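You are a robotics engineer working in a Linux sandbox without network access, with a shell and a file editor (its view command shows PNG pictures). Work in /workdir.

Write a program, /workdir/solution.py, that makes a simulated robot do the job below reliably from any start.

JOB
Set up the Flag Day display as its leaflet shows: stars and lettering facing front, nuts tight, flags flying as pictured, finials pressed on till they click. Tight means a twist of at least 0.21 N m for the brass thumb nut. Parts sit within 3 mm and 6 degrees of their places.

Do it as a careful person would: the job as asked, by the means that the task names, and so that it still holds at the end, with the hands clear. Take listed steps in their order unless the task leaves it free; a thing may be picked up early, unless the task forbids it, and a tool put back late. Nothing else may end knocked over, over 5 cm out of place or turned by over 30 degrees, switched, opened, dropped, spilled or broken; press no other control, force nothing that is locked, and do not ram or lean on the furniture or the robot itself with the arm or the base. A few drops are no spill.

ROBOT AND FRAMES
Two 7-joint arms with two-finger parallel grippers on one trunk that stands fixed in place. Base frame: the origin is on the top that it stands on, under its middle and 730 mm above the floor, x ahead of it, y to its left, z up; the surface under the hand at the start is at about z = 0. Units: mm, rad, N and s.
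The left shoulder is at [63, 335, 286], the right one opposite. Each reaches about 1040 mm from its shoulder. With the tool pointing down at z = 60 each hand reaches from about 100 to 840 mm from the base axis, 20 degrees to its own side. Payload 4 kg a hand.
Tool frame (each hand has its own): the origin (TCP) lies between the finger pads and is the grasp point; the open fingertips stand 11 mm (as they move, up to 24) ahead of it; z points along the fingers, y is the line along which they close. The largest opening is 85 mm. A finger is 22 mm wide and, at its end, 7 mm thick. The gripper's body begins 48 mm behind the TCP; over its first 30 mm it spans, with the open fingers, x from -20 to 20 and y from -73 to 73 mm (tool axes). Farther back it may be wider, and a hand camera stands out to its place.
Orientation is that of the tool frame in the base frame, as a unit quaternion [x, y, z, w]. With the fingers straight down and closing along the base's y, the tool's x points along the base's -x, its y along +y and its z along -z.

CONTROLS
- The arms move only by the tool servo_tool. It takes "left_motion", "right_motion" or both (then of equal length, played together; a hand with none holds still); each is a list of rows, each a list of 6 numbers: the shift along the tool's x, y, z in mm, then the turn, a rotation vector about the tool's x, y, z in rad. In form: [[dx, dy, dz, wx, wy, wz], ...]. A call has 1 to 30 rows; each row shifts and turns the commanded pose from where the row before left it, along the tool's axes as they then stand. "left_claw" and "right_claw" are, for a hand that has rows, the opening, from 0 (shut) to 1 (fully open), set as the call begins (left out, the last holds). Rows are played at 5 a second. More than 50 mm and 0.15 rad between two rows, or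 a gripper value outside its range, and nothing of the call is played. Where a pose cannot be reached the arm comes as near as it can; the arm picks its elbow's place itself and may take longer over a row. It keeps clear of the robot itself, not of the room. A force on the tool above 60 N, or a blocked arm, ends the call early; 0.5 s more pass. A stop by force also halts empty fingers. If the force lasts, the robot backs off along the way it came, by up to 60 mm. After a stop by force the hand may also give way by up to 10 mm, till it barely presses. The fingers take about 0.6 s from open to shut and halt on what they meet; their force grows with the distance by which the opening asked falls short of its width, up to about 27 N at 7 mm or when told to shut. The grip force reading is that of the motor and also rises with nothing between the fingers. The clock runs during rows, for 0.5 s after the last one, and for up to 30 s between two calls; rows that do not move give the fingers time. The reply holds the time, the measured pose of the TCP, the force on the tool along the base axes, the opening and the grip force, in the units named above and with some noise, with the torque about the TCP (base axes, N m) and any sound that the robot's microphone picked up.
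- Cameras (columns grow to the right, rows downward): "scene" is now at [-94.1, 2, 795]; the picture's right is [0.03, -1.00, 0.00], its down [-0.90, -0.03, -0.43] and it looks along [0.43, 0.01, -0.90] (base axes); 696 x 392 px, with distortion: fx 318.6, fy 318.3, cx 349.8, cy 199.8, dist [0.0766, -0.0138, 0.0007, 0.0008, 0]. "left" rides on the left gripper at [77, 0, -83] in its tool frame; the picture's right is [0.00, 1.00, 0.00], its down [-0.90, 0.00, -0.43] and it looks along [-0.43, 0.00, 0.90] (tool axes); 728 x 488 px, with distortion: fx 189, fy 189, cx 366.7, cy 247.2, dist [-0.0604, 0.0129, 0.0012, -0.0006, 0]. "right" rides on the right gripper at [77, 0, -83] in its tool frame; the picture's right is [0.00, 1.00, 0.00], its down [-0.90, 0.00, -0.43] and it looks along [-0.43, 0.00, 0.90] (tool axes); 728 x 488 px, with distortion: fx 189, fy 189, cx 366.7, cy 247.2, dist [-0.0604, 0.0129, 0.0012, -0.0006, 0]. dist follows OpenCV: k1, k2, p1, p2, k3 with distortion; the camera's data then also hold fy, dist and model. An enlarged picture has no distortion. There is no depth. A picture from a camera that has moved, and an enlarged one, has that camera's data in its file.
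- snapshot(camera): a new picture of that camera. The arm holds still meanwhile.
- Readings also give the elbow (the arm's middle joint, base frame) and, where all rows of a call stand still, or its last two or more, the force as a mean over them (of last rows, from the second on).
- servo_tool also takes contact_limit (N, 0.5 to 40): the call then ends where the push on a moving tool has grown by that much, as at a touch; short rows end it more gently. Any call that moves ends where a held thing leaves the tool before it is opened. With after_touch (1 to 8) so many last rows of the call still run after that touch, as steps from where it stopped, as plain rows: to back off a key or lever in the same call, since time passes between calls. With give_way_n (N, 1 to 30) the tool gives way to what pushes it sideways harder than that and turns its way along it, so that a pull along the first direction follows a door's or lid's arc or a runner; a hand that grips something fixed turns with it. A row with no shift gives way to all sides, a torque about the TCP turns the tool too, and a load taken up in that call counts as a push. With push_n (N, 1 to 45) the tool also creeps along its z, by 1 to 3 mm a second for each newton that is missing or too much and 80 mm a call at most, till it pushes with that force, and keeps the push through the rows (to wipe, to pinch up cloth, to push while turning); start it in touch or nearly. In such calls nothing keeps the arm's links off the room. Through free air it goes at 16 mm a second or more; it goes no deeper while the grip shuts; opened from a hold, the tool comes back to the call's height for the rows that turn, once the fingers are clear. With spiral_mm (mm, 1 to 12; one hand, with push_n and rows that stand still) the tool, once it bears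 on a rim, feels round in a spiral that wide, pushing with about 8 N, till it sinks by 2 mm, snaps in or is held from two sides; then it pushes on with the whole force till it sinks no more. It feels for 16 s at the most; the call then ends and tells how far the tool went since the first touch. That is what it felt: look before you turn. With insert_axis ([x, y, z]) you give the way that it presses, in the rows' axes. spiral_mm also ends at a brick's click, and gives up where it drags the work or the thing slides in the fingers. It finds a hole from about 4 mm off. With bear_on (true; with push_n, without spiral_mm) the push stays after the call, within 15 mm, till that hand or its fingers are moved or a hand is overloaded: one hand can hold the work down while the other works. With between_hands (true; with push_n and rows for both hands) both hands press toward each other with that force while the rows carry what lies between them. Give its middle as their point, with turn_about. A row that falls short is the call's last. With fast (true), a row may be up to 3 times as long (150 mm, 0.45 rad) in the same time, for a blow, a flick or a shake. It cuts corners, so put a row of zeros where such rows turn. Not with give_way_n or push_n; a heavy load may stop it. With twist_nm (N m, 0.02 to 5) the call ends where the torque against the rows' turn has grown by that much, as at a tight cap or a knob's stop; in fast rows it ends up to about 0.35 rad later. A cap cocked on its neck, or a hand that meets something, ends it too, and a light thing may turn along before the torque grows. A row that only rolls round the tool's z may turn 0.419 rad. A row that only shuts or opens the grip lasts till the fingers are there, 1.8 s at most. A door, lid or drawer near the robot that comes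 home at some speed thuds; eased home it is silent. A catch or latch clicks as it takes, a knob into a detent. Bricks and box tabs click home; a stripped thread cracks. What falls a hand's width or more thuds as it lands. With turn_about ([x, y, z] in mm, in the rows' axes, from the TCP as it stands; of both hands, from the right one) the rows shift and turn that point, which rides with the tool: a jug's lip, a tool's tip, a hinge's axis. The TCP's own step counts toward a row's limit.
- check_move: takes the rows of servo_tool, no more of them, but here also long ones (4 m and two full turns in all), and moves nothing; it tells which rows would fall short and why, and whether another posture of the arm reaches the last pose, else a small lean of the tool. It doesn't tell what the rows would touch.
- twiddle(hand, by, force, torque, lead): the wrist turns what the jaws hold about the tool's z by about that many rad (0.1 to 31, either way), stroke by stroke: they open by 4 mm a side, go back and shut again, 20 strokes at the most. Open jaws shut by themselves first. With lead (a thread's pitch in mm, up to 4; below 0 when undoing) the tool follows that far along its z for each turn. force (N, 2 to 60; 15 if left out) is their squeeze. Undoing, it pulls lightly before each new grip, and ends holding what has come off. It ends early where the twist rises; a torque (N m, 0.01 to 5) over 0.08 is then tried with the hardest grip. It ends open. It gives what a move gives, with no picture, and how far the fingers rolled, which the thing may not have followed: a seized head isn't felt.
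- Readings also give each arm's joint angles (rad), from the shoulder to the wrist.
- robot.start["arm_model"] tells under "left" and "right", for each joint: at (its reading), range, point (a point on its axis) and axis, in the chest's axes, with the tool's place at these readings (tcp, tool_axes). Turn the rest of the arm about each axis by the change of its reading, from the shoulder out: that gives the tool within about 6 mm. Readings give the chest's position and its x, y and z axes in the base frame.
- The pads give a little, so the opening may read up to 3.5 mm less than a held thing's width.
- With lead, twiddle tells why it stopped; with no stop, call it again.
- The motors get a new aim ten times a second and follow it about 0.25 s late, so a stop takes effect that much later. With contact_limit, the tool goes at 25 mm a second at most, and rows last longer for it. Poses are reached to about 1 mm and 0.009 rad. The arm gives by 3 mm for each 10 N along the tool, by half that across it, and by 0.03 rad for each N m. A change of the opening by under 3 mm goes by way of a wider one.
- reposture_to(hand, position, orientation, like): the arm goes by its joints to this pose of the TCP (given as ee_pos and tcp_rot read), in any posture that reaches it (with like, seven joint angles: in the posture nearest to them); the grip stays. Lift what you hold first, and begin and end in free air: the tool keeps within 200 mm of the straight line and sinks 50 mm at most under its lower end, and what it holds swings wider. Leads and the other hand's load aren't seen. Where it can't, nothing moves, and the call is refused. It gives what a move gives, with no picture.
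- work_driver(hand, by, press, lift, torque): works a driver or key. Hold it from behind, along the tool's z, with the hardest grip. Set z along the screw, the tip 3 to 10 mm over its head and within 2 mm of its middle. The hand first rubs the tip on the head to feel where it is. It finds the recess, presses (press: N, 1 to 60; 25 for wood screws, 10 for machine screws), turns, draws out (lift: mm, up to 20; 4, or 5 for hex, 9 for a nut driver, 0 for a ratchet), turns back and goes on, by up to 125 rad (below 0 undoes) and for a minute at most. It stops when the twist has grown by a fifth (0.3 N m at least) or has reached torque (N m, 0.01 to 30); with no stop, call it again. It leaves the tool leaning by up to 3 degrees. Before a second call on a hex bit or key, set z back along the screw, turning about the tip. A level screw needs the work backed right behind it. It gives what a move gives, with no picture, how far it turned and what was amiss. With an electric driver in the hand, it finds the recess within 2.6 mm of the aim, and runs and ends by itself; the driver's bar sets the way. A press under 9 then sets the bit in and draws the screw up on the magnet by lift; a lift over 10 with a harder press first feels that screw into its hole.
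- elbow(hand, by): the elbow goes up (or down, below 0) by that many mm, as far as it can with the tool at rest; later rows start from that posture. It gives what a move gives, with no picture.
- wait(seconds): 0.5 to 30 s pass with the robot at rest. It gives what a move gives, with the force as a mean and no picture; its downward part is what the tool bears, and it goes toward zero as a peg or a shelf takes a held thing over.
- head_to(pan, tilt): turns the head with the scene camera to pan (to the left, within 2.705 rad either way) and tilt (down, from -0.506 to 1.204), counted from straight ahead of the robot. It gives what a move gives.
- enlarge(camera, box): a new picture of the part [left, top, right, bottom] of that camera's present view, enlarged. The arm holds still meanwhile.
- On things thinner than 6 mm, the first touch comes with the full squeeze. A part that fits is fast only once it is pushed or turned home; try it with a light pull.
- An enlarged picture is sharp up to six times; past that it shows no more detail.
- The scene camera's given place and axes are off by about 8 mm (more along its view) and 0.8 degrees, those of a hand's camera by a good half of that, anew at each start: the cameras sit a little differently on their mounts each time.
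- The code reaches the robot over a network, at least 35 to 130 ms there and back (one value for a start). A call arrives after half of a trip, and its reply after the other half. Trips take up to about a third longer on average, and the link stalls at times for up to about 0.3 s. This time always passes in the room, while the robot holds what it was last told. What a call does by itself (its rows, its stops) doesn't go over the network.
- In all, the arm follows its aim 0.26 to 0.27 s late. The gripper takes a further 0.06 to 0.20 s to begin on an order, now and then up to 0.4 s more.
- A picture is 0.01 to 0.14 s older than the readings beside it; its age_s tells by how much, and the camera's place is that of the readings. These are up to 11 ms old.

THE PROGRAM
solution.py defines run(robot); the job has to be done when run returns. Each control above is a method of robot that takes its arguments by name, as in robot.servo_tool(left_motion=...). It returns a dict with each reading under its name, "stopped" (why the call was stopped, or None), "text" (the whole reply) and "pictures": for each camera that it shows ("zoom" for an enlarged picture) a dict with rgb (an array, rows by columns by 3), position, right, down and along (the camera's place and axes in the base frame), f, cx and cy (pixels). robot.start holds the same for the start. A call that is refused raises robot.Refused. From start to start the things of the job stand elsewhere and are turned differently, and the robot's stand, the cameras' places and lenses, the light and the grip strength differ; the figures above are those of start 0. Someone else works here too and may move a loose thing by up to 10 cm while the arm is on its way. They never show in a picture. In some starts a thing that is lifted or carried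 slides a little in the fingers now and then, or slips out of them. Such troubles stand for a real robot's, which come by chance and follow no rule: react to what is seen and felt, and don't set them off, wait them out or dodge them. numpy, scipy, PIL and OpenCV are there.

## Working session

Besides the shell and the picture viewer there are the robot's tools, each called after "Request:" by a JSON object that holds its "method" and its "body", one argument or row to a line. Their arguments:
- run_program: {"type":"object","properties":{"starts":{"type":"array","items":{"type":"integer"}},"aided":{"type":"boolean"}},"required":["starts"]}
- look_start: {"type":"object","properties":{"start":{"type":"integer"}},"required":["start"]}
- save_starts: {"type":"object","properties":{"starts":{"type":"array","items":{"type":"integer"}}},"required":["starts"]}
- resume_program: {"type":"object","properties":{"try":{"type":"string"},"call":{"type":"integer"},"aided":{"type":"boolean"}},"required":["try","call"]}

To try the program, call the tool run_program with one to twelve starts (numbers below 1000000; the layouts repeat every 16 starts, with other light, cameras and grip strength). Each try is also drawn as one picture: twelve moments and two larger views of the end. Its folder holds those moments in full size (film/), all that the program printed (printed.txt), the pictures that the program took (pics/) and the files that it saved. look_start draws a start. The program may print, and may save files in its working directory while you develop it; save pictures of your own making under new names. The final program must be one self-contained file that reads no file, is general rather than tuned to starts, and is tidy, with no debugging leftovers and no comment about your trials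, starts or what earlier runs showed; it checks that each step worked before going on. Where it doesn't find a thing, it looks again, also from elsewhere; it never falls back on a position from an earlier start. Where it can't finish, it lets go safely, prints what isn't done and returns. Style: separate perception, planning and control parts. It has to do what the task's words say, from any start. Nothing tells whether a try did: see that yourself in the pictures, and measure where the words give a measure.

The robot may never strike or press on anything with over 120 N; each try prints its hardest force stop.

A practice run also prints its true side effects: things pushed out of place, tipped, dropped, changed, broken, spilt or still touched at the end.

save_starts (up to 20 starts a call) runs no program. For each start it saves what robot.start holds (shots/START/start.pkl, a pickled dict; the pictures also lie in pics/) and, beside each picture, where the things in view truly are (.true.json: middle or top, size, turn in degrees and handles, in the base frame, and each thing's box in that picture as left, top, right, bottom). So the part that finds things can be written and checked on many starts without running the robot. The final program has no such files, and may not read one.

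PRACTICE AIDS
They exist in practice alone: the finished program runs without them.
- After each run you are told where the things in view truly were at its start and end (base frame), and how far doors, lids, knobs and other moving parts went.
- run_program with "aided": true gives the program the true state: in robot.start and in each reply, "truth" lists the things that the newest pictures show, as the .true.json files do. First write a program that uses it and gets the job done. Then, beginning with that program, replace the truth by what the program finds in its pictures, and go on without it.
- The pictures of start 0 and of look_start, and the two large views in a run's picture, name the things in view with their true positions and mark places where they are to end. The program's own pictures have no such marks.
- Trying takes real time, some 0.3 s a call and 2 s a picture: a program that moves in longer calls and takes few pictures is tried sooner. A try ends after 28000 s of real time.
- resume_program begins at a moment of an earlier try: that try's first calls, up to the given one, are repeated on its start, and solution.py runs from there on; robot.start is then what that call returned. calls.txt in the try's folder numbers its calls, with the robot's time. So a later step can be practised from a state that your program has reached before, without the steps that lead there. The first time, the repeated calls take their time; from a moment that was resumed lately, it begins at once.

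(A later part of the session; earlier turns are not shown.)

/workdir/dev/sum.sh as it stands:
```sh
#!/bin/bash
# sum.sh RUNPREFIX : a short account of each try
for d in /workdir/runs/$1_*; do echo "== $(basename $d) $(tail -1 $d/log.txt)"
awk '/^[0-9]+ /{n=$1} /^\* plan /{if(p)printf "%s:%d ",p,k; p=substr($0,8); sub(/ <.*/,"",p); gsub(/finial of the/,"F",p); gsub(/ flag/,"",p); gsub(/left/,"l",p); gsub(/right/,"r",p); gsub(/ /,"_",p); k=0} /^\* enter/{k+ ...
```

Request:
{"method": "run_program", "body": {
  "starts": [0,1,2,3,4,5,6,7,8,9,10,11],
  "aided": true
}}

```text
start 0: the program ran to its end; ended at 1771 s after 621 calls; force stops 0; side effects: none; picture: runs/040_start0/film.png
truly, at the start (base frame, mm): cast iron foot middle [348.0, -69.0, 27.0], turned -102.0 degrees; red plinth middle [265.0, 150.0, 6.0], turned -8.0 degrees; starred arch middle [235.0, 265.0, 32.0], turned 169.0 degrees; red-staffed tin flag middle [223.0, -399.0, 84.0], turned -66.0 degrees; blue-staffed tin flag middle [326.0, -353.0, 91.0], turned -66.0 degrees; white-staffed tin flag middle [428.0, -307.0, 99.0], turned -66.0 degrees; blue-staffed tin flag middle [377.0, -330.0, 91.0], turned -66.0 degrees; red-staffed tin flag middle [274.0, -376.0, 84.0], turned -66.0 degrees; flag day plaque middle [482.0, -39.0, 26.0], turned -79.0 degrees; gilt finial middle [220.0, 73.0, 17.0], turned -150.0 degrees; gilt finial middle [184.0, -49.0, 17.0], turned 157.0 degrees; gilt finial middle [206.0, 6.0, 17.0], turned 161.0 degrees; gilt finial middle [202.0, -91.0, 17.0], turned 179.0 degrees; gilt finial middle [230.0, -45.0, 17.0], turned -150.0 degrees; brass thumb nut middle [490.0, 74.0, 7.0], turned -176.0 degrees; brass thumb nut middle [487.0, -169.0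, 7.0], turned -169.0 degrees
truly, at the end (base frame, mm): cast iron foot middle [348.0, -69.0, 27.0], turned -103.0 degrees; red plinth middle [360.0, -72.0, 24.0], turned 77.0 degrees; starred arch middle [360.0, -71.0, 62.0], turned -103.0 degrees; red-staffed tin flag middle [223.0, -400.0, 84.0], turned -67.0 degrees; blue-staffed tin flag middle [514.0, 286.0, 3.0], turned -31.0 degrees; white-staffed tin flag middle [366.0, -112.0, 153.0], turned -102.0 degrees; blue-staffed tin flag middle [378.0, 7.0, 122.0], turned 76.0 degrees; red-staffed tin flag middle [274.0, -378.0, 84.0], turned -67.0 degrees; flag day plaque middle [505.0, -33.0, 16.0], turned -80.0 degrees; gilt finial middle [220.0, 73.0, 17.0], turned -150.0 degrees; gilt finial middle [184.0, -49.0, 17.0], turned 157.0 degrees; gilt finial middle [206.0, 6.0, 17.0], turned 161.0 degrees; gilt finial middle [374.0, -79.0, 250.0], turned -103.0 degrees; gilt finial middle [232.0, -46.0, 17.0], turned -149.0 degrees; brass thumb nut middle [381.0, 24.0, 51.0], turned 98.0 degrees; brass thumb nut middle [411.0, -228.0, 7.0], turned 61.0 degrees
solution.py:2627: UserWarning: Gimbal lock detected. Setting third angle to zero since it is not possible to uniquely determine all angles.
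  _LOG.write('* ' + ' '.join(_f(x) for x in a) + tag + '\n')
FAILED left nut the right nut slipped out of the fingers
FAILED plaque no part for the plaque is to be found
FAILED right blue flag no part for the right blue flag is to be found

start 1: the program ran to its end; ended at 1949 s after 711 calls; force stops 0; side effects: none; picture: runs/040_start1/film.png
truly, at the start (base frame, mm): cast iron foot middle [364.0, -44.0, 27.0], turned -87.0 degrees; red plinth middle [283.0, 315.0, 6.0], turned 9.0 degrees; starred arch middle [253.0, 184.0, 32.0], turned -15.0 degrees; red-staffed tin flag middle [274.0, -316.0, 84.0], turned -82.0 degrees; blue-staffed tin flag middle [385.0, -301.0, 91.0], turned -82.0 degrees; white-staffed tin flag middle [496.0, -286.0, 99.0], turned -82.0 degrees; blue-staffed tin flag middle [440.0, -293.0, 91.0], turned -82.0 degrees; red-staffed tin flag middle [329.0, -308.0, 84.0], turned -82.0 degrees; flag day plaque middle [515.0, -45.0, 26.0], turned -95.0 degrees; gilt finial middle [268.0, 32.0, 17.0], turned 163.0 degrees; gilt finial middle [265.0, -27.0, 17.0], turned 166.0 degrees; gilt finial middle [179.0, -69.0, 17.0], turned -30.0 degrees; gilt finial middle [251.0, -107.0, 17.0], turned 21.0 degrees; gilt finial middle [201.0, -107.0, 17.0], turned 152.0 degrees; brass thumb nut middle [414.0, 132.0, 7.0], turned -163.0 degrees; brass thumb nut middle [469.0, -142.0, 7.0], turned 163.0 degrees
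truly, at the end (base frame, mm): cast iron foot middle [364.0, -45.0, 27.0], turned -87.0 degrees; red plinth middle [376.0, -44.0, 24.0], turned 93.0 degrees; starred arch middle [376.0, -43.0, 62.0], turned -87.0 degrees; red-staffed tin flag middle [274.0, -316.0, 84.0], turned -82.0 degrees; blue-staffed tin flag middle [380.0, -123.0, 122.0], turned -86.0 degrees; white-staffed tin flag middle [396.0, -82.0, 153.0], turned -84.0 degrees; blue-staffed tin flag middle [374.0, 36.0, 122.0], turned 89.0 degrees; red-staffed tin flag middle [329.0, -308.0, 84.0], turned -82.0 degrees; flag day plaque middle [325.0, -47.0, 27.0], turned -87.0 degrees; gilt finial middle [268.0, 32.0, 17.0], turned 163.0 degrees; gilt finial middle [392.0, -48.0, 250.0], turned 124.0 degrees; gilt finial middle [179.0, -69.0, 17.0], turned -30.0 degrees; gilt finial middle [251.0, -107.0, 17.0], turned 21.0 degrees; gilt finial middle [201.0, -107.0, 17.0], turned 152.0 degrees; brass thumb nut middle [371.0, 54.0, 51.0], turned -116.0 degrees; brass thumb nut middle [381.0, -142.0, 51.0], turned -26.0 degrees
solution.py:2627: UserWarning: Gimbal lock detected. Setting third angle to zero since it is not possible to uniquely determine all angles.
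  _LOG.write('* ' + ' '.join(_f(x) for x in a) + tag + '\n')

start 2: the program ran to its end; ended at 1760 s after 633 calls; force stops 0; side effects: none; picture: runs/040_start2/film.png
truly, at the start (base frame, mm): cast iron foot middle [348.0, -67.0, 27.0], turned -87.0 degrees; red plinth middle [360.0, 150.0, 6.0], turned 0.0 degrees; starred arch middle [273.0, 284.0, 32.0], turned -32.0 degrees; red-staffed tin flag middle [215.0, -335.0, 84.0], turned -89.0 degrees; blue-staffed tin flag middle [327.0, -333.0, 91.0], turned -89.0 degrees; white-staffed tin flag middle [439.0, -332.0, 99.0], turned -89.0 degrees; blue-staffed tin flag middle [383.0, -333.0, 91.0], turned -89.0 degrees; red-staffed tin flag middle [271.0, -334.0, 84.0], turned -89.0 degrees; flag day plaque middle [471.0, -27.0, 26.0], turned -98.0 degrees; gilt finial middle [189.0, 16.0, 17.0], turned 155.0 degrees; gilt finial middle [195.0, -51.0, 17.0], turned -175.0 degrees; gilt finial middle [251.0, 39.0, 17.0], turned -58.0 degrees; gilt finial middle [251.0, -36.0, 17.0], turned 178.0 degrees; gilt finial middle [220.0, -162.0, 17.0], turned 153.0 degrees; brass thumb nut middle [485.0, 84.0, 7.0], turned -160.0 degrees; brass thumb nut middle [478.0, -146.0, 7.0], turned 154.0 degrees
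truly, at the end (base frame, mm): cast iron foot middle [347.0, -67.0, 27.0], turned -87.0 degrees; red plinth middle [360.0, -66.0, 24.0], turned 92.0 degrees; starred arch middle [359.0, -67.0, 62.0], turned -87.0 degrees; red-staffed tin flag middle [215.0, -335.0, 84.0], turned -89.0 degrees; blue-staffed tin flag middle [364.0, -146.0, 122.0], turned -86.0 degrees; white-staffed tin flag middle [378.0, -105.0, 153.0], turned -85.0 degrees; blue-staffed tin flag middle [357.0, 13.0, 122.0], turned 92.0 degrees; red-staffed tin flag middle [271.0, -334.0, 84.0], turned -89.0 degrees; flag day plaque middle [307.0, -69.0, 27.0], turned -87.0 degrees; gilt finial middle [375.0, -71.0, 250.0], turned -66.0 degrees; gilt finial middle [195.0, -51.0, 17.0], turned -175.0 degrees; gilt finial middle [251.0, 39.0, 17.0], turned -58.0 degrees; gilt finial middle [251.0, -36.0, 17.0], turned 178.0 degrees; gilt finial middle [220.0, -162.0, 17.0], turned 153.0 degrees; brass thumb nut middle [364.0, -165.0, 51.0], turned 62.0 degrees; brass thumb nut middle [355.0, 31.0, 51.0], turned -26.0 degrees
solution.py:2627: UserWarning: Gimbal lock detected. Setting third angle to zero since it is not possible to uniquely determine all angles.
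  _LOG.write('* ' + ' '.join(_f(x) for x in a) + tag + '\n')

start 3: the program ran to its end; ended at 2375 s after 823 calls; force stops 0; side effects: none; picture: runs/040_start3/film.png
truly, at the start (base frame, mm): cast iron foot middle [225.0, 39.0, 27.0], turned -93.0 degrees; red plinth middle [255.0, 252.0, 6.0], turned 1.0 degrees; starred arch middle [288.0, 327.0, 32.0], turned -1.0 degrees; red-staffed tin flag middle [141.0, -184.0, 84.0], turned -106.0 degrees; blue-staffed tin flag middle [249.0, -215.0, 91.0], turned -106.0 degrees; white-staffed tin flag middle [357.0, -245.0, 99.0], turned -106.0 degrees; blue-staffed tin flag middle [303.0, -230.0, 91.0], turned -106.0 degrees; red-staffed tin flag middle [195.0, -200.0, 84.0], turned -106.0 degrees; flag day plaque middle [330.0, 82.0, 26.0], turned -90.0 degrees; gilt finial middle [107.0, 164.0, 17.0], turned 87.0 degrees; gilt finial middle [91.0, 47.0, 17.0], turned 167.0 degrees; gilt finial middle [104.0, 120.0, 17.0], turned 145.0 degrees; gilt finial middle [129.0, 50.0, 17.0], turned 173.0 degrees; gilt finial middle [132.0, 7.0, 17.0], turned -167.0 degrees; brass thumb nut middle [377.0, 181.0, 7.0], turned 148.0 degrees; brass thumb nut middle [389.0, 82.0, 7.0], turned -172.0 degrees
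truly, at the end (base frame, mm): cast iron foot middle [225.0, 39.0, 27.0], turned -93.0 degrees; red plinth middle [238.0, 37.0, 24.0], turned 87.0 degrees; starred arch middle [238.0, 37.0, 62.0], turned -93.0 degrees; red-staffed tin flag middle [141.0, -184.0, 84.0], turned -106.0 degrees; blue-staffed tin flag middle [232.0, -42.0, 122.0], turned -95.0 degrees; white-staffed tin flag middle [248.0, -2.0, 153.0], turned -97.0 degrees; blue-staffed tin flag middle [244.0, 117.0, 122.0], turned 85.0 degrees; red-staffed tin flag middle [195.0, -199.0, 84.0], turned -106.0 degrees; flag day plaque middle [331.0, 88.0, 32.0], turned -90.0 degrees; gilt finial middle [107.0, 164.0, 17.0], turned 87.0 degrees; gilt finial middle [253.0, 31.0, 250.0], turned 136.0 degrees; gilt finial middle [104.0, 120.0, 17.0], turned 145.0 degrees; gilt finial middle [129.0, 50.0, 17.0], turned 173.0 degrees; gilt finial middle [132.0, 7.0, 17.0], turned -167.0 degrees; brass thumb nut middle [232.0, -60.0, 51.0], turned 180.0 degrees; brass thumb nut middle [243.0, 136.0, 51.0], turned 121.0 degrees
solution.py:2627: UserWarning: Gimbal lock detected. Setting third angle to zero since it is not possible to uniquely determine all angles.
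  _LOG.write('* ' + ' '.join(_f(x) for x in a) + tag + '\n')
FAILED plaque the part for the plaque is not where it was

start 4: the program ran to its end; ended at 1910 s after 617 calls; force stops 0; side effects: none; picture: runs/040_start4/film.png
truly, at the start (base frame, mm): cast iron foot middle [346.0, -57.0, 27.0], turned 81.0 degrees; red plinth middle [414.0, 185.0, 6.0], turned -3.0 degrees; starred arch middle [367.0, 286.0, 32.0], turned 8.0 degrees; red-staffed tin flag middle [257.0, -318.0, 84.0], turned -87.0 degrees; blue-staffed tin flag middle [368.0, -312.0, 91.0], turned -87.0 degrees; white-staffed tin flag middle [480.0, -305.0, 99.0], turned -87.0 degrees; blue-staffed tin flag middle [424.0, -308.0, 91.0], turned -87.0 degrees; red-staffed tin flag middle [313.0, -314.0, 84.0], turned -87.0 degrees; flag day plaque middle [477.0, -24.0, 26.0], turned -96.0 degrees; gilt finial middle [332.0, 124.0, 17.0], turned 178.0 degrees; gilt finial middle [199.0, -106.0, 17.0], turned 165.0 degrees; gilt finial middle [214.0, 40.0, 17.0], turned -157.0 degrees; gilt finial middle [238.0, -102.0, 17.0], turned -171.0 degrees; gilt finial middle [209.0, -166.0, 17.0], turned -148.0 degrees; brass thumb nut middle [471.0, 71.0, 7.0], turned -165.0 degrees; brass thumb nut middle [491.0, -123.0, 7.0], turned 154.0 degrees
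truly, at the end (base frame, mm): cast iron foot middle [346.0, -57.0, 27.0], turned 81.0 degrees; red plinth middle [334.0, -55.0, 24.0], turned 81.0 degrees; starred arch middle [334.0, -55.0, 62.0], turned 81.0 degrees; red-staffed tin flag middle [257.0, -318.0, 84.0], turned -87.0 degrees; blue-staffed tin flag middle [346.0, 23.0, 122.0], turned 82.0 degrees; white-staffed tin flag middle [329.0, -15.0, 153.0], turned 76.0 degrees; blue-staffed tin flag middle [320.0, -133.0, 122.0], turned -102.0 degrees; red-staffed tin flag middle [312.0, -315.0, 84.0], turned -87.0 degrees; flag day plaque middle [476.0, -22.0, 31.0], turned -88.0 degrees; gilt finial middle [332.0, 124.0, 17.0], turned 178.0 degrees; gilt finial middle [199.0, -106.0, 17.0], turned 165.0 degrees; gilt finial middle [321.0, -48.0, 250.0], turned -173.0 degrees; gilt finial middle [238.0, -102.0, 17.0], turned -171.0 degrees; gilt finial middle [209.0, -166.0, 17.0], turned -148.0 degrees; brass thumb nut middle [344.0, 252.0, 13.0], turned -171.0 degrees; brass thumb nut middle [147.0, 178.0, 13.0], turned -62.0 degrees
solution.py:2627: UserWarning: Gimbal lock detected. Setting third angle to zero since it is not possible to uniquely determine all angles.
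  _LOG.write('* ' + ' '.join(_f(x) for x in a) + tag + '\n')
FAILED left nut the part for the left nut had to be moved first
FAILED plaque the part for the plaque is not where it was

start 5: the program ran to its end; ended at 1064 s after 457 calls; force stops 0; side effects: none; picture: runs/040_start5/film.png
truly, at the start (base frame, mm): cast iron foot middle [354.0, -58.0, 27.0], turned -100.0 degrees; red plinth middle [314.0, 149.0, 6.0], turned -2.0 degrees; starred arch middle [372.0, 261.0, 32.0], turned -19.0 degrees; red-staffed tin flag middle [261.0, -322.0, 84.0], turned -92.0 degrees; blue-staffed tin flag middle [373.0, -326.0, 91.0], turned -92.0 degrees; white-staffed tin flag middle [485.0, -329.0, 99.0], turned -92.0 degrees; blue-staffed tin flag middle [429.0, -327.0, 91.0], turned -92.0 degrees; red-staffed tin flag middle [317.0, -324.0, 84.0], turned -92.0 degrees; flag day plaque middle [482.0, -24.0, 26.0], turned -71.0 degrees; gilt finial middle [160.0, -27.0, 17.0], turned -171.0 degrees; gilt finial middle [195.0, 27.0, 17.0], turned 168.0 degrees; gilt finial middle [207.0, -30.0, 17.0], turned -178.0 degrees; gilt finial middle [192.0, -90.0, 17.0], turned -164.0 degrees; gilt finial middle [326.0, -221.0, 17.0], turned 180.0 degrees; brass thumb nut middle [475.0, 108.0, 7.0], turned -176.0 degrees; brass thumb nut middle [468.0, -156.0, 7.0], turned 35.0 degrees
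truly, at the end (base frame, mm): cast iron foot middle [354.0, -58.0, 27.0], turned -100.0 degrees; red plinth middle [365.0, -60.0, 24.0], turned 80.0 degrees; starred arch middle [365.0, -60.0, 62.0], turned -100.0 degrees; red-staffed tin flag middle [261.0, -322.0, 84.0], turned -92.0 degrees; blue-staffed tin flag middle [352.0, -138.0, 122.0], turned -99.0 degrees; white-staffed tin flag middle [376.0, -102.0, 153.0], turned -96.0 degrees; blue-staffed tin flag middle [379.0, 18.0, 122.0], turned 79.0 degrees; red-staffed tin flag middle [317.0, -324.0, 84.0], turned -92.0 degrees; flag day plaque middle [314.0, -51.0, 27.0], turned -99.0 degrees; gilt finial middle [160.0, -27.0, 17.0], turned -171.0 degrees; gilt finial middle [195.0, 27.0, 17.0], turned 168.0 degrees; gilt finial middle [380.0, -68.0, 250.0], turned 124.0 degrees; gilt finial middle [192.0, -90.0, 17.0], turned -164.0 degrees; gilt finial middle [326.0, -221.0, 17.0], turned 180.0 degrees; brass thumb nut middle [382.0, 37.0, 51.0], turned 108.0 degrees; brass thumb nut middle [350.0, -157.0, 51.0], turned 79.0 degrees
solution.py:2627: UserWarning: Gimbal lock detected. Setting third angle to zero since it is not possible to uniquely determine all angles.
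  _LOG.write('* ' + ' '.join(_f(x) for x in a) + tag + '\n')
FAILED left nut no part for the right nut is to be found

start 6: the program ran to its end; ended at 1425 s after 589 calls; force stops 0; side effects: none; picture: runs/040_start6/film.png
truly, at the start (base frame, mm): cast iron foot middle [244.0, 21.0, 27.0], turned -87.0 degrees; red plinth middle [278.0, 251.0, 6.0], turned 9.0 degrees; starred arch middle [323.0, 366.0, 32.0], turned -176.0 degrees; red-staffed tin flag middle [146.0, -273.0, 84.0], turned -77.0 degrees; blue-staffed tin flag middle [255.0, -247.0, 91.0], turned -77.0 degrees; white-staffed tin flag middle [365.0, -222.0, 99.0], turned -77.0 degrees; blue-staffed tin flag middle [310.0, -234.0, 91.0], turned -77.0 degrees; red-staffed tin flag middle [201.0, -260.0, 84.0], turned -77.0 degrees; flag day plaque middle [410.0, 62.0, 26.0], turned -95.0 degrees; gilt finial middle [115.0, 218.0, 17.0], turned -176.0 degrees; gilt finial middle [71.0, 38.0, 17.0], turned 95.0 degrees; gilt finial middle [145.0, 53.0, 17.0], turned -178.0 degrees; gilt finial middle [143.0, 7.0, 17.0], turned 89.0 degrees; gilt finial middle [150.0, -74.0, 17.0], turned -179.0 degrees; brass thumb nut middle [377.0, 156.0, 7.0], turned 169.0 degrees; brass thumb nut middle [351.0, 40.0, 7.0], turned -176.0 degrees
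truly, at the end (base frame, mm): cast iron foot middle [244.0, 21.0, 27.0], turned -87.0 degrees; red plinth middle [256.0, 21.0, 24.0], turned 93.0 degrees; starred arch middle [256.0, 22.0, 62.0], turned -87.0 degrees; red-staffed tin flag middle [146.0, -273.0, 84.0], turned -77.0 degrees; blue-staffed tin flag middle [253.0, 101.0, 122.0], turned 92.0 degrees; white-staffed tin flag middle [276.0, -17.0, 153.0], turned -84.0 degrees; blue-staffed tin flag middle [261.0, -58.0, 122.0], turned -85.0 degrees; red-staffed tin flag middle [201.0, -260.0, 84.0], turned -77.0 degrees; flag day plaque middle [204.0, 18.0, 27.0], turned -87.0 degrees; gilt finial middle [115.0, 218.0, 17.0], turned -176.0 degrees; gilt finial middle [71.0, 38.0, 17.0], turned 95.0 degrees; gilt finial middle [272.0, 17.0, 251.0], turned -173.0 degrees; gilt finial middle [143.0, 7.0, 17.0], turned 89.0 degrees; gilt finial middle [150.0, -74.0, 17.0], turned -179.0 degrees; brass thumb nut middle [451.0, 198.0, 7.0], turned 21.0 degrees; brass thumb nut middle [261.0, -77.0, 51.0], turned 10.0 degrees
solution.py:2627: UserWarning: Gimbal lock detected. Setting third angle to zero since it is not possible to uniquely determine all angles.
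  _LOG.write('* ' + ' '.join(_f(x) for x in a) + tag + '\n')
FAILED left nut the left arm did not get across: stopped (left hand): the arm was blocked (hand on something outside); the commanded pose is now the measured one

start 7: the program ran to its end; ended at 1104 s after 463 calls; force stops 0; side effects: none; picture: runs/040_start7/film.png
truly, at the start (base frame, mm): cast iron foot middle [343.0, -369.0, 27.0], turned -100.0 degrees; red plinth middle [327.0, -101.0, 6.0], turned -3.0 degrees; starred arch middle [186.0, 33.0, 32.0], turned 12.0 degrees; red-staffed tin flag middle [214.0, -668.0, 84.0], turned -82.0 degrees; blue-staffed tin flag middle [325.0, -652.0, 91.0], turned -82.0 degrees; white-staffed tin flag middle [436.0, -636.0, 99.0], turned -82.0 degrees; blue-staffed tin flag middle [381.0, -644.0, 91.0], turned -82.0 degrees; red-staffed tin flag middle [270.0, -660.0, 84.0], turned -82.0 degrees; flag day plaque middle [473.0, -314.0, 26.0], turned -94.0 degrees; gilt finial middle [287.0, -208.0, 17.0], turned -154.0 degrees; gilt finial middle [350.0, -166.0, 17.0], turned -172.0 degrees; gilt finial middle [238.0, -348.0, 17.0], turned -162.0 degrees; gilt finial middle [197.0, -385.0, 17.0], turned -9.0 degrees; gilt finial middle [243.0, -482.0, 17.0], turned 168.0 degrees; brass thumb nut middle [480.0, -196.0, 7.0], turned -58.0 degrees; brass thumb nut middle [458.0, -469.0, 7.0], turned -178.0 degrees
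truly, at the end (base frame, mm): cast iron foot middle [343.0, -369.0, 27.0], turned -100.0 degrees; red plinth middle [355.0, -371.0, 24.0], turned 81.0 degrees; starred arch middle [355.0, -371.0, 62.0], turned -99.0 degrees; red-staffed tin flag middle [214.0, -668.0, 84.0], turned -82.0 degrees; blue-staffed tin flag middle [344.0, -450.0, 122.0], turned -97.0 degrees; white-staffed tin flag middle [365.0, -413.0, 153.0], turned -98.0 degrees; blue-staffed tin flag middle [370.0, -293.0, 122.0], turned 78.0 degrees; red-staffed tin flag middle [270.0, -660.0, 84.0], turned -82.0 degrees; flag day plaque middle [303.0, -362.0, 27.0], turned -100.0 degrees; gilt finial middle [287.0, -208.0, 17.0], turned -154.0 degrees; gilt finial middle [369.0, -379.0, 250.0], turned 112.0 degrees; gilt finial middle [238.0, -348.0, 17.0], turned -162.0 degrees; gilt finial middle [197.0, -385.0, 17.0], turned -9.0 degrees; gilt finial middle [243.0, -482.0, 17.0], turned 168.0 degrees; brass thumb nut middle [371.0, -274.0, 51.0], turned -99.0 degrees; brass thumb nut middle [339.0, -468.0, 51.0], turned -39.0 degrees
solution.py:2627: UserWarning: Gimbal lock detected. Setting third angle to zero since it is not possible to uniquely determine all angles.
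  _LOG.write('* ' + ' '.join(_f(x) for x in a) + tag + '\n')

start 8: the program ran to its end; ended at 1366 s after 555 calls; force stops 0; side effects: none; picture: runs/040_start8/film.png
truly, at the start (base frame, mm): cast iron foot middle [338.0, -44.0, 27.0], turned -92.0 degrees; red plinth middle [247.0, 170.0, 6.0], turned 178.0 degrees; starred arch middle [563.0, 229.0, 32.0], turned -151.0 degrees; red-staffed tin flag middle [197.0, -326.0, 84.0], turned -74.0 degrees; blue-staffed tin flag middle [304.0, -296.0, 91.0], turned -74.0 degrees; white-staffed tin flag middle [412.0, -265.0, 99.0], turned -74.0 degrees; blue-staffed tin flag middle [358.0, -280.0, 91.0], turned -74.0 degrees; red-staffed tin flag middle [251.0, -311.0, 84.0], turned -74.0 degrees; flag day plaque middle [463.0, -27.0, 26.0], turned -66.0 degrees; gilt finial middle [181.0, -6.0, 17.0], turned 161.0 degrees; gilt finial middle [203.0, 37.0, 17.0], turned -173.0 degrees; gilt finial middle [246.0, 35.0, 17.0], turned 164.0 degrees; gilt finial middle [204.0, -76.0, 17.0], turned 12.0 degrees; gilt finial middle [250.0, -157.0, 17.0], turned 155.0 degrees; brass thumb nut middle [449.0, 109.0, 7.0], turned -173.0 degrees; brass thumb nut middle [489.0, -136.0, 7.0], turned 165.0 degrees
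truly, at the end (base frame, mm): cast iron foot middle [338.0, -44.0, 27.0], turned -92.0 degrees; red plinth middle [349.0, -45.0, 24.0], turned -92.0 degrees; starred arch middle [350.0, -44.0, 62.0], turned -92.0 degrees; red-staffed tin flag middle [197.0, -326.0, 84.0], turned -74.0 degrees; blue-staffed tin flag middle [348.0, -123.0, 122.0], turned -90.0 degrees; white-staffed tin flag middle [373.0, -83.0, 153.0], turned -80.0 degrees; blue-staffed tin flag middle [354.0, 36.0, 122.0], turned 86.0 degrees; red-staffed tin flag middle [251.0, -311.0, 84.0], turned -74.0 degrees; flag day plaque middle [298.0, -42.0, 27.0], turned -92.0 degrees; gilt finial middle [181.0, -6.0, 17.0], turned 161.0 degrees; gilt finial middle [203.0, 37.0, 17.0], turned -173.0 degrees; gilt finial middle [246.0, 35.0, 17.0], turned 164.0 degrees; gilt finial middle [368.0, -50.0, 250.0], turned -4.0 degrees; gilt finial middle [250.0, -157.0, 17.0], turned 155.0 degrees; brass thumb nut middle [347.0, -142.0, 51.0], turned 35.0 degrees; brass thumb nut middle [353.0, 54.0, 51.0], turned 155.0 degrees
solution.py:2627: UserWarning: Gimbal lock detected. Setting third angle to zero since it is not possible to uniquely determine all angles.
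  _LOG.write('* ' + ' '.join(_f(x) for x in a) + tag + '\n')
FAILED left nut no part for the right nut is to be found

start 9: the program ran to its end; ended at 1730 s after 827 calls; force stops 0; side effects: none; picture: runs/040_start9/film.png
truly, at the start (base frame, mm): cast iron foot middle [365.0, -32.0, 27.0], turned -91.0 degrees; red plinth middle [257.0, 160.0, 6.0], turned -9.0 degrees; starred arch middle [257.0, 299.0, 32.0], turned -19.0 degrees; red-staffed tin flag middle [207.0, -334.0, 84.0], turned -94.0 degrees; blue-staffed tin flag middle [319.0, -343.0, 91.0], turned -94.0 degrees; white-staffed tin flag middle [430.0, -351.0, 99.0], turned -94.0 degrees; blue-staffed tin flag middle [375.0, -346.0, 91.0], turned -94.0 degrees; red-staffed tin flag middle [263.0, -338.0, 84.0], turned -94.0 degrees; flag day plaque middle [473.0, -25.0, 26.0], turned -85.0 degrees; gilt finial middle [255.0, 75.0, 17.0], turned 143.0 degrees; gilt finial middle [277.0, 21.0, 17.0], turned -149.0 degrees; gilt finial middle [196.0, -2.0, 17.0], turned 173.0 degrees; gilt finial middle [232.0, 3.0, 17.0], turned -144.0 degrees; gilt finial middle [276.0, -165.0, 17.0], turned -118.0 degrees; brass thumb nut middle [427.0, 152.0, 7.0], turned 165.0 degrees; brass thumb nut middle [361.0, -219.0, 7.0], turned 169.0 degrees
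truly, at the end (base frame, mm): cast iron foot middle [365.0, -32.0, 27.0], turned -91.0 degrees; red plinth middle [377.0, -33.0, 24.0], turned 89.0 degrees; starred arch middle [377.0, -32.0, 62.0], turned -91.0 degrees; red-staffed tin flag middle [205.0, -336.0, 84.0], turned -96.0 degrees; blue-staffed tin flag middle [376.0, -111.0, 122.0], turned -91.0 degrees; white-staffed tin flag middle [392.0, -72.0, 153.0], turned -90.0 degrees; blue-staffed tin flag middle [381.0, 47.0, 122.0], turned 85.0 degrees; red-staffed tin flag middle [261.0, -341.0, 84.0], turned -96.0 degrees; flag day plaque middle [325.0, -31.0, 27.0], turned -91.0 degrees; gilt finial middle [255.0, 75.0, 17.0], turned 143.0 degrees; gilt finial middle [277.0, 21.0, 17.0], turned -149.0 degrees; gilt finial middle [196.0, -2.0, 17.0], turned 173.0 degrees; gilt finial middle [393.0, -38.0, 251.0], turned 96.0 degrees; gilt finial middle [276.0, -165.0, 17.0], turned -118.0 degrees; brass thumb nut middle [457.0, -125.0, 7.0], turned 49.0 degrees; brass thumb nut middle [375.0, -131.0, 51.0], turned 81.0 degrees
solution.py:2627: UserWarning: Gimbal lock detected. Setting third angle to zero since it is not possible to uniquely determine all angles.
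  _LOG.write('* ' + ' '.join(_f(x) for x in a) + tag + '\n')
FAILED left nut the right nut cannot be seated

start 10: the program ran to its end; ended at 1897 s after 707 calls; force stops 0; side effects: none; picture: runs/040_start10/film.png
truly, at the start (base frame, mm): cast iron foot middle [357.0, -26.0, 27.0], turned -89.0 degrees; red plinth middle [355.0, 161.0, 6.0], turned 1.0 degrees; starred arch middle [292.0, 276.0, 32.0], turned -157.0 degrees; red-staffed tin flag middle [223.0, -342.0, 84.0], turned -88.0 degrees; blue-staffed tin flag middle [335.0, -337.0, 91.0], turned -88.0 degrees; white-staffed tin flag middle [447.0, -333.0, 99.0], turned -88.0 degrees; blue-staffed tin flag middle [391.0, -335.0, 91.0], turned -88.0 degrees; red-staffed tin flag middle [279.0, -340.0, 84.0], turned -88.0 degrees; flag day plaque middle [458.0, -35.0, 26.0], turned -79.0 degrees; gilt finial middle [151.0, -41.0, 17.0], turned -47.0 degrees; gilt finial middle [221.0, 42.0, 17.0], turned 157.0 degrees; gilt finial middle [215.0, -5.0, 17.0], turned 125.0 degrees; gilt finial middle [226.0, -48.0, 17.0], turned -159.0 degrees; gilt finial middle [245.0, -173.0, 17.0], turned 116.0 degrees; brass thumb nut middle [463.0, 63.0, 7.0], turned 180.0 degrees; brass thumb nut middle [450.0, -182.0, 7.0], turned -168.0 degrees
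truly, at the end (base frame, mm): cast iron foot middle [356.0, -26.0, 27.0], turned -89.0 degrees; red plinth middle [369.0, -27.0, 24.0], turned 91.0 degrees; starred arch middle [368.0, -27.0, 62.0], turned -89.0 degrees; red-staffed tin flag middle [223.0, -342.0, 84.0], turned -88.0 degrees; blue-staffed tin flag middle [369.0, -106.0, 122.0], turned -88.0 degrees; white-staffed tin flag middle [385.0, -66.0, 153.0], turned -87.0 degrees; blue-staffed tin flag middle [368.0, 53.0, 122.0], turned 89.0 degrees; red-staffed tin flag middle [279.0, -340.0, 84.0], turned -88.0 degrees; flag day plaque middle [433.0, -32.0, 16.0], turned -88.0 degrees; gilt finial middle [151.0, -41.0, 17.0], turned -47.0 degrees; gilt finial middle [384.0, -32.0, 250.0], turned 145.0 degrees; gilt finial middle [216.0, 10.0, 8.0], turned 135.0 degrees; gilt finial middle [226.0, -48.0, 17.0], turned -159.0 degrees; gilt finial middle [245.0, -173.0, 17.0], turned 116.0 degrees; brass thumb nut middle [370.0, -124.0, 51.0], turned 132.0 degrees; brass thumb nut middle [367.0, 72.0, 51.0], turned -142.0 degrees
solution.py:2627: UserWarning: Gimbal lock detected. Setting third angle to zero since it is not possible to uniquely determine all angles.
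  _LOG.write('* ' + ' '.join(_f(x) for x in a) + tag + '\n')
FAILED plaque no part for the plaque is to be found

start 11: the program ran to its end; ended at 3247 s after 1469 calls; force stops 0; side effects: none; picture: runs/040_start11/film.png
truly, at the start (base frame, mm): cast iron foot middle [317.0, -55.0, 27.0], turned 91.0 degrees; red plinth middle [303.0, 174.0, 6.0], turned -27.0 degrees; starred arch middle [605.0, 203.0, 32.0], turned -154.0 degrees; red-staffed tin flag middle [227.0, -404.0, 84.0], turned -66.0 degrees; blue-staffed tin flag middle [330.0, -359.0, 91.0], turned -66.0 degrees; white-staffed tin flag middle [432.0, -313.0, 99.0], turned -66.0 degrees; blue-staffed tin flag middle [381.0, -336.0, 91.0], turned -66.0 degrees; red-staffed tin flag middle [279.0, -381.0, 84.0], turned -66.0 degrees; flag day plaque middle [469.0, -25.0, 26.0], turned -90.0 degrees; gilt finial middle [188.0, -62.0, 17.0], turned -94.0 degrees; gilt finial middle [202.0, 59.0, 17.0], turned 175.0 degrees; gilt finial middle [224.0, 4.0, 17.0], turned -173.0 degrees; gilt finial middle [230.0, -79.0, 17.0], turned -166.0 degrees; gilt finial middle [248.0, -206.0, 17.0], turned -84.0 degrees; brass thumb nut middle [416.0, 33.0, 7.0], turned 178.0 degrees; brass thumb nut middle [474.0, -137.0, 7.0], turned -162.0 degrees
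truly, at the end (base frame, mm): cast iron foot middle [317.0, -55.0, 27.0], turned 91.0 degrees; red plinth middle [305.0, -55.0, 24.0], turned -89.0 degrees; starred arch middle [305.0, -55.0, 62.0], turned 91.0 degrees; red-staffed tin flag middle [227.0, -404.0, 84.0], turned -66.0 degrees; blue-staffed tin flag middle [303.0, 25.0, 122.0], turned 92.0 degrees; white-staffed tin flag middle [289.0, -16.0, 153.0], turned 93.0 degrees; blue-staffed tin flag middle [305.0, -134.0, 122.0], turned -92.0 degrees; red-staffed tin flag middle [279.0, -381.0, 84.0], turned -66.0 degrees; flag day plaque middle [418.0, -25.0, 3.0], turned -94.0 degrees; gilt finial middle [190.0, -60.0, 17.0], turned -100.0 degrees; gilt finial middle [202.0, 59.0, 17.0], turned 175.0 degrees; gilt finial middle [224.0, 4.0, 17.0], turned -173.0 degrees; gilt finial middle [291.0, -50.0, 251.0], turned 107.0 degrees; gilt finial middle [248.0, -206.0, 17.0], turned -84.0 degrees; brass thumb nut middle [229.0, 194.0, 7.0], turned -119.0 degrees; brass thumb nut middle [304.0, 43.0, 51.0], turned -32.0 degrees
solution.py:2627: UserWarning: Gimbal lock detected. Setting third angle to zero since it is not possible to uniquely determine all angles.
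  _LOG.write('* ' + ' '.join(_f(x) for x in a) + tag + '\n')
FAILED left nut the part for the right nut is not where it was
FAILED plaque the part for the plaque cannot be got at
```

```bash
cd /workdir/dev; ./sum.sh 040 | cut -c1-170
```

```text
== 040_start0 END real 2241 s
plinth_r_0.36:1 
 !67[arch_r_0.06] * sb: the arch slipped out of the fingers 
 !67[arch_r_0.06] * SETBACK the arch slipped out of the fingers arch_r_0.06:0 arch_r_0.09:1 
 !116[l_nut_r_0.09] * sb: the left nut slipped out of the fingers 
 !116[l_nut_r_0.09] * SETBACK the left nut slipped out of the fingers l_nut_r_0.09:0 
 !185[l_nut_r_0.26] * SETBACK the part for the right nut cannot be got at l_nut_r_0.26:1 
 !285[r_nut_l_3.96] * SETBACK the right nut slipped out of the fingers 
 !287[r_nut_l_3.96] * STOPPED the right nut slipped out of the fingers r_nut_l_3.96:0 
 !301[plaque_l_1.07] * sb: the plaque slipped out of the fingers 
 !301[plaque_l_1.07] * SETBACK the plaque slipped out of the fingers 
 !322[plaque_l_1.07] * SETBACK the part for the plaque cannot be got at 
 !453[plaque_l_1.07] * STOPPED no part for the plaque is to be found plaque_l_1.07:0 white_l_0.17:1 
 !486[F_white_l_0.02] * sb: the finial of the white flag slipped out of the fingers 
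 !486[F_white_l_0.02] * SETBACK the finial of the white flag slipped out of the fingers F_white_l_0.02:0 F_white_l_0.10:1 l_blue_l_0.18:3 l_blue_l_0.18:1
== 040_start1 END real 2627 s
plinth_r_0.37:1 
 !70[arch_r_0.08] * sb: the arch slipped out of the fingers 
 !70[arch_r_0.08] * SETBACK the arch slipped out of the fingers arch_r_0.08:0 arch_r_0.11:1 
 !114[l_nut_r_0.08] * sb: the left nut slipped out of the fingers 
 !114[l_nut_r_0.08] * SETBACK the left nut slipped out of the fingers l_nut_r_0.08:0 
 !136[r_nut_r_0.29] * sb: the right nut slipped out of the fingers 
 !136[r_nut_r_0.29] * SETBACK the right nut slipped out of the fingers r_nut_r_0.29:0 
 !166[l_nut_l_0.70] * SETBACK the part for the left nut had to be moved first l_nut_l_0.70:0 l_nut_l_2.10:0 
 !195[l_nut_r_0.72] REFUSED 
 !208[l_nut_r_0.72] * SETBACK the part for the left nut had to be moved first l_nut_r_0.72:0 l_nut_r_0.53:0 l_nut_r_0.43:0 l_nut_r_1.24:0 r_nut_r_0.41:1 l_nut_l_0.81:0 l_
 !377[l_nut_l_0.60] REFUSED 
 !389[l_nut_l_0.60] * SETBACK the part for the left nut had to be moved first l_nut_l_0.60:0 
 !392[l_nut_l_0.20] * SETBACK the part for the left nut is not where it was l_nut_l_0.20:0 
 !427[l_nut_l_0.20] * SETBACK the part for the left nut had to be moved first l_nut_l_0.20:0 l_nut_l_0.71:0 l_nut_l_0.43:0 l_nut_l_0.37:1 plaque_l_1.18:0 plaque_l_1.24:1 
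== 040_start10 END real 2366 s
plinth_r_0.37:1 
 !70[arch_r_0.05] * sb: the arch slipped out of the fingers 
 !70[arch_r_0.05] * SETBACK the arch slipped out of the fingers arch_r_0.05:0 arch_r_0.11:1 
 !120[l_nut_r_0.08] * sb: the left nut slipped out of the fingers 
 !120[l_nut_r_0.08] * SETBACK the left nut slipped out of the fingers l_nut_r_0.08:0 
 !139[r_nut_r_0.26] * sb: the right nut slipped out of the fingers 
 !139[r_nut_r_0.26] * SETBACK the right nut slipped out of the fingers r_nut_r_0.26:0 r_nut_r_0.41:1 
 !239[l_nut_l_2.47] * SETBACK the part for the left nut had to be moved first l_nut_l_2.47:0 l_nut_r_0.90:0 
 !288[l_nut_r_0.39] * sb: the right arm did not get across: stopped (right hand): the held thing left the tool; 
 !288[l_nut_r_0.39] * SETBACK the right arm did not get across: stopped (right hand): the held thing left the tool; the commanded  l_nut_r_0.39:0 
 !319[l_nut_l_0.50] * SETBACK the part for the left nut had to be moved first l_nut_l_0.50:0 
 !347[l_nut_l_0.45] REFUSED 
 !359[l_nut_l_0.45] * SETBACK the part for the left nut had to be moved first l_nut_l_0.45:0 l_nut_l_0.53:1 
 !425[plaque_l_1.23] * sb: the plaque slipped out of the fingers plaque_l_1.23:0 white_r_0.07:1 F_white_r_0.08:0 F_white_r_0.03:1 l_blue_r_0.15:1 r_blue_l_0.63:1
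== 040_start11 END real 5133 s
plinth_r_0.35:1 
 !80[arch_r_0.14] * sb: the arch slipped out of the fingers 
 !80[arch_r_0.14] * SETBACK the arch slipped out of the fingers arch_r_0.14:0 arch_r_0.24:1 
 !130[l_nut_r_0.18] * sb: the left nut slipped out of the fingers 
 !130[l_nut_r_0.18] * SETBACK the left nut slipped out of the fingers l_nut_r_0.18:0 
 !160[r_nut_r_0.22] * sb: the right nut slipped out of the fingers 
 !160[r_nut_r_0.22] * SETBACK the right nut slipped out of the fingers r_nut_r_0.22:0 
 !218[r_nut_r_0.55] * sb: the right nut is not on its stud 
 !218[r_nut_r_0.55] * SETBACK the right nut is not on its stud r_nut_r_0.55:8 
 !259[l_nut_r_0.30] * SETBACK the part for the left nut had to be moved first l_nut_r_0.30:0 
 !307[r_nut_r_0.72] * sb: the right nut does not go in 
 !441[r_nut_r_0.72] * SETBACK the right nut cannot be seated r_nut_r_0.72:96 
 !501[r_nut_r_0.87] * sb: the right nut does not go in 
 !635[r_nut_r_0.87] * SETBACK the right nut cannot be seated r_nut_r_0.87:96 r_nut_r_1.02:96 r_nut_r_1.17:96 r_nut_r_1.32:96 r_nut_r_1.47:0 plaque_r_1.05:0 plaque_r_0.07:
== 040_start2 END real 2349 s
plinth_r_0.37:1 
 !66[arch_r_0.07] * sb: the arch slipped out of the fingers 
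 !66[arch_r_0.07] * SETBACK the arch slipped out of the fingers arch_r_0.07:0 arch_r_0.12:1 
 !118[l_nut_r_0.10] * sb: the left nut slipped out of the fingers 
 !118[l_nut_r_0.10] * SETBACK the left nut slipped out of the fingers l_nut_r_0.10:0 
 !144[r_nut_r_0.31] * sb: the right nut slipped out of the fingers 
 !144[r_nut_r_0.31] * SETBACK the right nut slipped out of the fingers r_nut_r_0.31:0 
 !174[l_nut_r_0.10] * SETBACK the part for the left nut had to be moved first l_nut_r_0.10:0 l_nut_r_0.46:0 l_nut_r_0.47:0 r_nut_r_0.37:1 l_nut_r_0.20:0 l_nut_r_0.29:0 l_
 !486[plaque_r_1.04] * sb: the plaque slipped out of the fingers 
 !486[plaque_r_1.04] * SETBACK the plaque slipped out of the fingers plaque_r_1.04:0 plaque_r_1.16:1 white_r_0.08:1 
 !551[F_white_r_0.06] 551 servo {claw: 0.26} 2r0 r t1564 p[188.2 17.3 119.9] F[0.2 0.4 0.7] w22.5 g0  heard=thud 
 !554[F_white_r_0.06] * sb: the finial of the white flag slipped out of the fingers 
 !554[F_white_r_0.06] * SETBACK the finial of the white flag slipped out of the fingers F_white_r_0.06:0 F_white_l_0.79:1 r_blue_l_0.41:1 
 !616[l_blue_l_0.16] REFUSED l_blue_l_0.16:1
== 040_start3 END real 3003 s
plinth_r_0.64:1 
 !71[arch_r_0.10] * sb: the arch slipped out of the fingers 
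 !71[arch_r_0.10] * SETBACK the arch slipped out of the fingers arch_r_0.10:0 arch_r_0.28:1 
 !110[l_nut_r_0.08] 110 servo {claw: 0.4} 2r0 r t245 p[376.6 180.7 108.6] F[0.6 -0.7 -0.2] w33.7 g0  heard=thud 
 !113[l_nut_r_0.08] * sb: the left nut slipped out of the fingers 
 !113[l_nut_r_0.08] * SETBACK the left nut slipped out of the fingers l_nut_r_0.08:0 l_nut_r_0.23:1 
 !205[r_nut_r_0.70] * sb: the right nut slipped out of the fingers 
 !205[r_nut_r_0.70] * SETBACK the right nut slipped out of the fingers 
 !251[r_nut_r_0.70] * SETBACK the part for the right nut cannot be got at r_nut_r_0.70:0 r_nut_r_0.28:1 
 !325[plaque_r_1.12] * sb: the plaque slipped out of the fingers 
 !325[plaque_r_1.12] * SETBACK the plaque slipped out of the fingers 
 !415[plaque_r_1.12] * SETBACK the part for the plaque cannot be got at plaque_r_1.12:0 
 !434[plaque_r_0.27] * SETBACK the part for the plaque is not where it was 
 !505[plaque_r_0.27] * SETBACK the part for the plaque cannot be got at plaque_r_0.27:0 plaque_r_0.26:0 plaque_r_0.23:0 plaque_r_0.05:0 white_r_0.04:1 F_white_r_0.47:0 F_
== 040_start4 END real 2359 s
plinth_r_0.37:1 
 !81[arch_r_0.05] * sb: the arch slipped out of the fingers 
 !81[arch_r_0.05] * SETBACK the arch slipped out of the fingers arch_r_0.05:0 arch_r_0.14:1 
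 !130[l_nut_r_0.18] * sb: the left nut slipped out of the fingers 
 !130[l_nut_r_0.18] * SETBACK the left nut slipped out of the fingers l_nut_r_0.18:0 
 !153[r_nut_r_0.23] * sb: the right nut slipped out of the fingers 
 !153[r_nut_r_0.23] * SETBACK the right nut slipped out of the fingers r_nut_r_0.23:0 
 !184[l_nut_r_1.89] * SETBACK the part for the left nut had to be moved first l_nut_r_1.89:0 
 !192[l_nut_r_0.59] 192 repos  r t514 p[235.5 241.9 233.9] F[-0.2 -0.1 0.0] w0.0 g25 dq0.00  stopped=stopped (right hand): the hel 
 !192[l_nut_r_0.59] * SETBACK the right arm did not get across: stopped (right hand): the held thing left the tool; the commanded  l_nut_r_0.59:0 
 !222[l_nut_r_2.42] * SETBACK the part for the left nut had to be moved first l_nut_r_2.42:0 
 !232[l_nut_l_0.59] * SETBACK the left arm did not get across: stopped (left hand): the held thing left the tool; the commanded po l_nut_l_0.59:0 
 !252[l_nut_l_0.30] * SETBACK the left nut cannot be seated as it is held l_nut_l_0.30:0 
 !268[l_nut_l_0.21] * SETBACK the part for the left nut is not where it was l_nut_l_0.21:0 l_nut_l_0.21:0 l_nut_l_0.21:0 plaque_l_1.05:0 plaque_r_1.08:0 plaque_r_1.07:0 p
== 040_start5 END real 1249 s

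 !46[plinth_r_0.36] * SETBACK the part for the plinth is not where it was plinth_r_0.36:0 plinth_r_0.36:1 
 !85[arch_r_0.07] * sb: the arch slipped out of the fingers 
 !85[arch_r_0.07] * SETBACK the arch slipped out of the fingers arch_r_0.07:0 arch_r_0.10:1 
 !132[l_nut_r_0.07] * sb: the left nut slipped out of the fingers 
 !132[l_nut_r_0.07] * SETBACK the left nut slipped out of the fingers l_nut_r_0.07:0 l_nut_r_0.27:1 
 !211[r_nut_l_1.33] * SETBACK the right nut slipped out of the fingers r_nut_l_1.33:0 
 !255[r_nut_l_0.22] * sb: the right nut is not on its stud 
 !255[r_nut_l_0.22] * SETBACK the right nut is not on its stud 
 !302[r_nut_l_0.22] * STOPPED no part for the right nut is to be found r_nut_l_0.22:1 
 !314[plaque_l_1.14] * sb: the plaque slipped out of the fingers 
 !314[plaque_l_1.14] * SETBACK the plaque slipped out of the fingers plaque_l_1.14:0 plaque_l_1.14:1 white_r_0.32:1 
 !377[F_white_r_0.08] 377 servo {claw: 0.26} 2r0 r t893 p[209.5 -26.2 121.0] F[-0.1 0.1 -0.4] w22.5 g0  heard=thud 
 !380[F_white_r_0.08] * sb: the finial of the white flag slipped out of the fingers F_white_r_0.08:0 F_white_r_0.13:1 l_blue_r_0.17:1 r_blue_l_0.61:1
== 040_start6 END real 1937 s
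plinth_r_0.34:1 
 !69[arch_l_0.53] 69 servo {claw: 0.71} 2r0 l t160 p[326.7 364.6 132.6] F[-0.2 -0.3 0.1] w60.4 g0  heard=thud 
 !72[arch_l_0.53] * sb: the arch slipped out of the fingers 
 !72[arch_l_0.53] * SETBACK the arch slipped out of the fingers arch_l_0.53:0 arch_l_0.43:1 
 !123[l_nut_l_0.34] * sb: the left nut slipped out of the fingers 
 !123[l_nut_l_0.34] * SETBACK the left nut slipped out of the fingers l_nut_l_0.34:0 
 !145[r_nut_l_0.22] * sb: the right nut slipped out of the fingers 
 !145[r_nut_l_0.22] * SETBACK the right nut slipped out of the fingers r_nut_l_0.22:0 
 !204[r_nut_l_1.17] * sb: the right nut does not go in 
 !257[r_nut_l_1.17] * sb: the right nut is not on its stud 
 !257[r_nut_l_1.17] * SETBACK the right nut is not on its stud r_nut_l_1.17:46 
 !276[l_nut_l_0.51] * SETBACK the part for the left nut is not where it was l_nut_l_0.51:0 
 !293[l_nut_l_0.49] REFUSED 
 !305[l_nut_l_0.49] * SETBACK the part for the left nut had to be moved first l_nut_l_0.49:0 l_nut_l_0.57:0 l_nut_l_0.22:0 l_nut_l_0.47:0 l_nut_l_0.50:0 l_nut_l_0.57:0 pl
== 040_start7 END real 1447 s
plinth_r_0.43:1 
 !68[arch_r_0.17] * sb: no clear route for the right arm 
 !68[arch_r_0.17] * SETBACK no clear route for the right arm arch_r_0.17:0 arch_r_0.20:1 
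 !109[l_nut_r_0.12] * sb: the left nut slipped out of the fingers 
 !109[l_nut_r_0.12] * SETBACK the left nut slipped out of the fingers l_nut_r_0.12:0 l_nut_r_0.27:1 
 !190[r_nut_r_0.49] * SETBACK the right nut slipped out of the fingers r_nut_r_0.49:0 
 !232[r_nut_r_0.15] * SETBACK the part for the right nut had to be moved first r_nut_r_0.15:0 r_nut_r_1.35:0 r_nut_r_0.15:1 
 !317[plaque_r_1.06] * sb: the plaque slipped out of the fingers 
 !317[plaque_r_1.06] * SETBACK the plaque slipped out of the fingers plaque_r_1.06:0 plaque_r_1.09:1 white_r_0.12:1 
 !385[F_white_r_0.06] 385 servo {claw: 0.26} 2r0 r t933 p[354.9 -164.1 115.5] F[-0.5 0.1 0.0] w21.3 g0  heard=thud 
 !388[F_white_r_0.06] * sb: the finial of the white flag slipped out of the fingers 
 !388[F_white_r_0.06] * SETBACK the finial of the white flag slipped out of the fingers F_white_r_0.06:0 F_white_r_0.10:1 r_blue_r_0.31:1 l_blue_r_0.13:1
== 040_start8 END real 1577 s
plinth_r_0.35:1 
 !78[arch_r_0.14] * sb: the arch slipped out of the fingers 
 !78[arch_r_0.14] * SETBACK the arch slipped out of the fingers arch_r_0.14:0 
 !101[arch_r_0.29] * SETBACK the part for the arch is not where it was arch_r_0.29:0 arch_l_0.37:1 
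 !145[l_nut_l_0.07] * sb: the left nut slipped out of the fingers 
 !145[l_nut_l_0.07] * SETBACK the left nut slipped out of the fingers l_nut_l_0.07:0 l_nut_l_0.25:1 
 !221[r_nut_l_0.42] * SETBACK the right nut slipped out of the fingers r_nut_l_0.42:0 
 !244[r_nut_l_0.22] * sb: the stud for the right nut is not felt 
 !273[r_nut_l_0.22] * SETBACK the right nut cannot be seated r_nut_l_0.22:0 
 !301[r_nut_l_0.37] * sb: the right nut is not on its stud 
 !301[r_nut_l_0.37] * SETBACK the right nut is not on its stud 
 !351[r_nut_l_0.37] * STOPPED no part for the right nut is to be found r_nut_l_0.37:1 
 !364[plaque_l_1.23] * sb: the plaque slipped out of the fingers 
 !364[plaque_l_1.23] * SETBACK the plaque slipped out of the fingers plaque_l_1.23:0 plaque_r_1.28:0 plaque_r_1.12:1 white_r_0.07:1 F_white_r_0.08:0 F_white_r_0.17:1 r_bl
== 040_start9 END real 2351 s
plinth_r_0.37:1 
 !69[arch_r_0.09] * sb: the arch slipped out of the fingers 
 !69[arch_r_0.09] * SETBACK the arch slipped out of the fingers arch_r_0.09:0 
 !95[arch_r_0.14] * sb: the right arm did not get across: stopped (right hand): the held thing left the tool; 
 !95[arch_r_0.14] * SETBACK the right arm did not get across: stopped (right hand): the held thing left the tool; the commanded  arch_r_0.14:0 arch_r_0.12:1 
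 !138[l_nut_r_0.10] * sb: the left nut slipped out of the fingers 
 !138[l_nut_r_0.10] * SETBACK the left nut slipped out of the fingers l_nut_r_0.10:0 
 !158[r_nut_r_0.35] 158 servo {claw: 0.4} 2r0 r t358 p[361.6 -220.0 120.8] F[-0.7 0.2 0.2] w34.0 g0  heard=thud 
 !161[r_nut_r_0.35] * sb: the right nut slipped out of the fingers 
 !161[r_nut_r_0.35] * SETBACK the right nut slipped out of the fingers r_nut_r_0.35:0 
 !181[r_nut_r_0.49] * sb: the right arm was stopped: stopped in row 4 (right hand): the held thing left the too 
 !181[r_nut_r_0.49] * SETBACK the right arm was stopped: stopped in row 4 (right hand): the held thing left the tool; the commande r_nut_r_0.49:0 
 !199[r_nut_r_2.76] * SETBACK the fingers met something on their way to the part for the right nut r_nut_r_2.76:0 r_nut_r_2.92:0 
 !268[r_nut_r_3.10] * sb: the right nut is not on its stud r_nut_r_3.10:11 l_nut_r_0.40:0 l_nut_r_0.48:0 r_nut_r_0.97:73 r_nut_r_1.12:96 plaque_r_1.05:0 plaque_r_1.13:1 w
```

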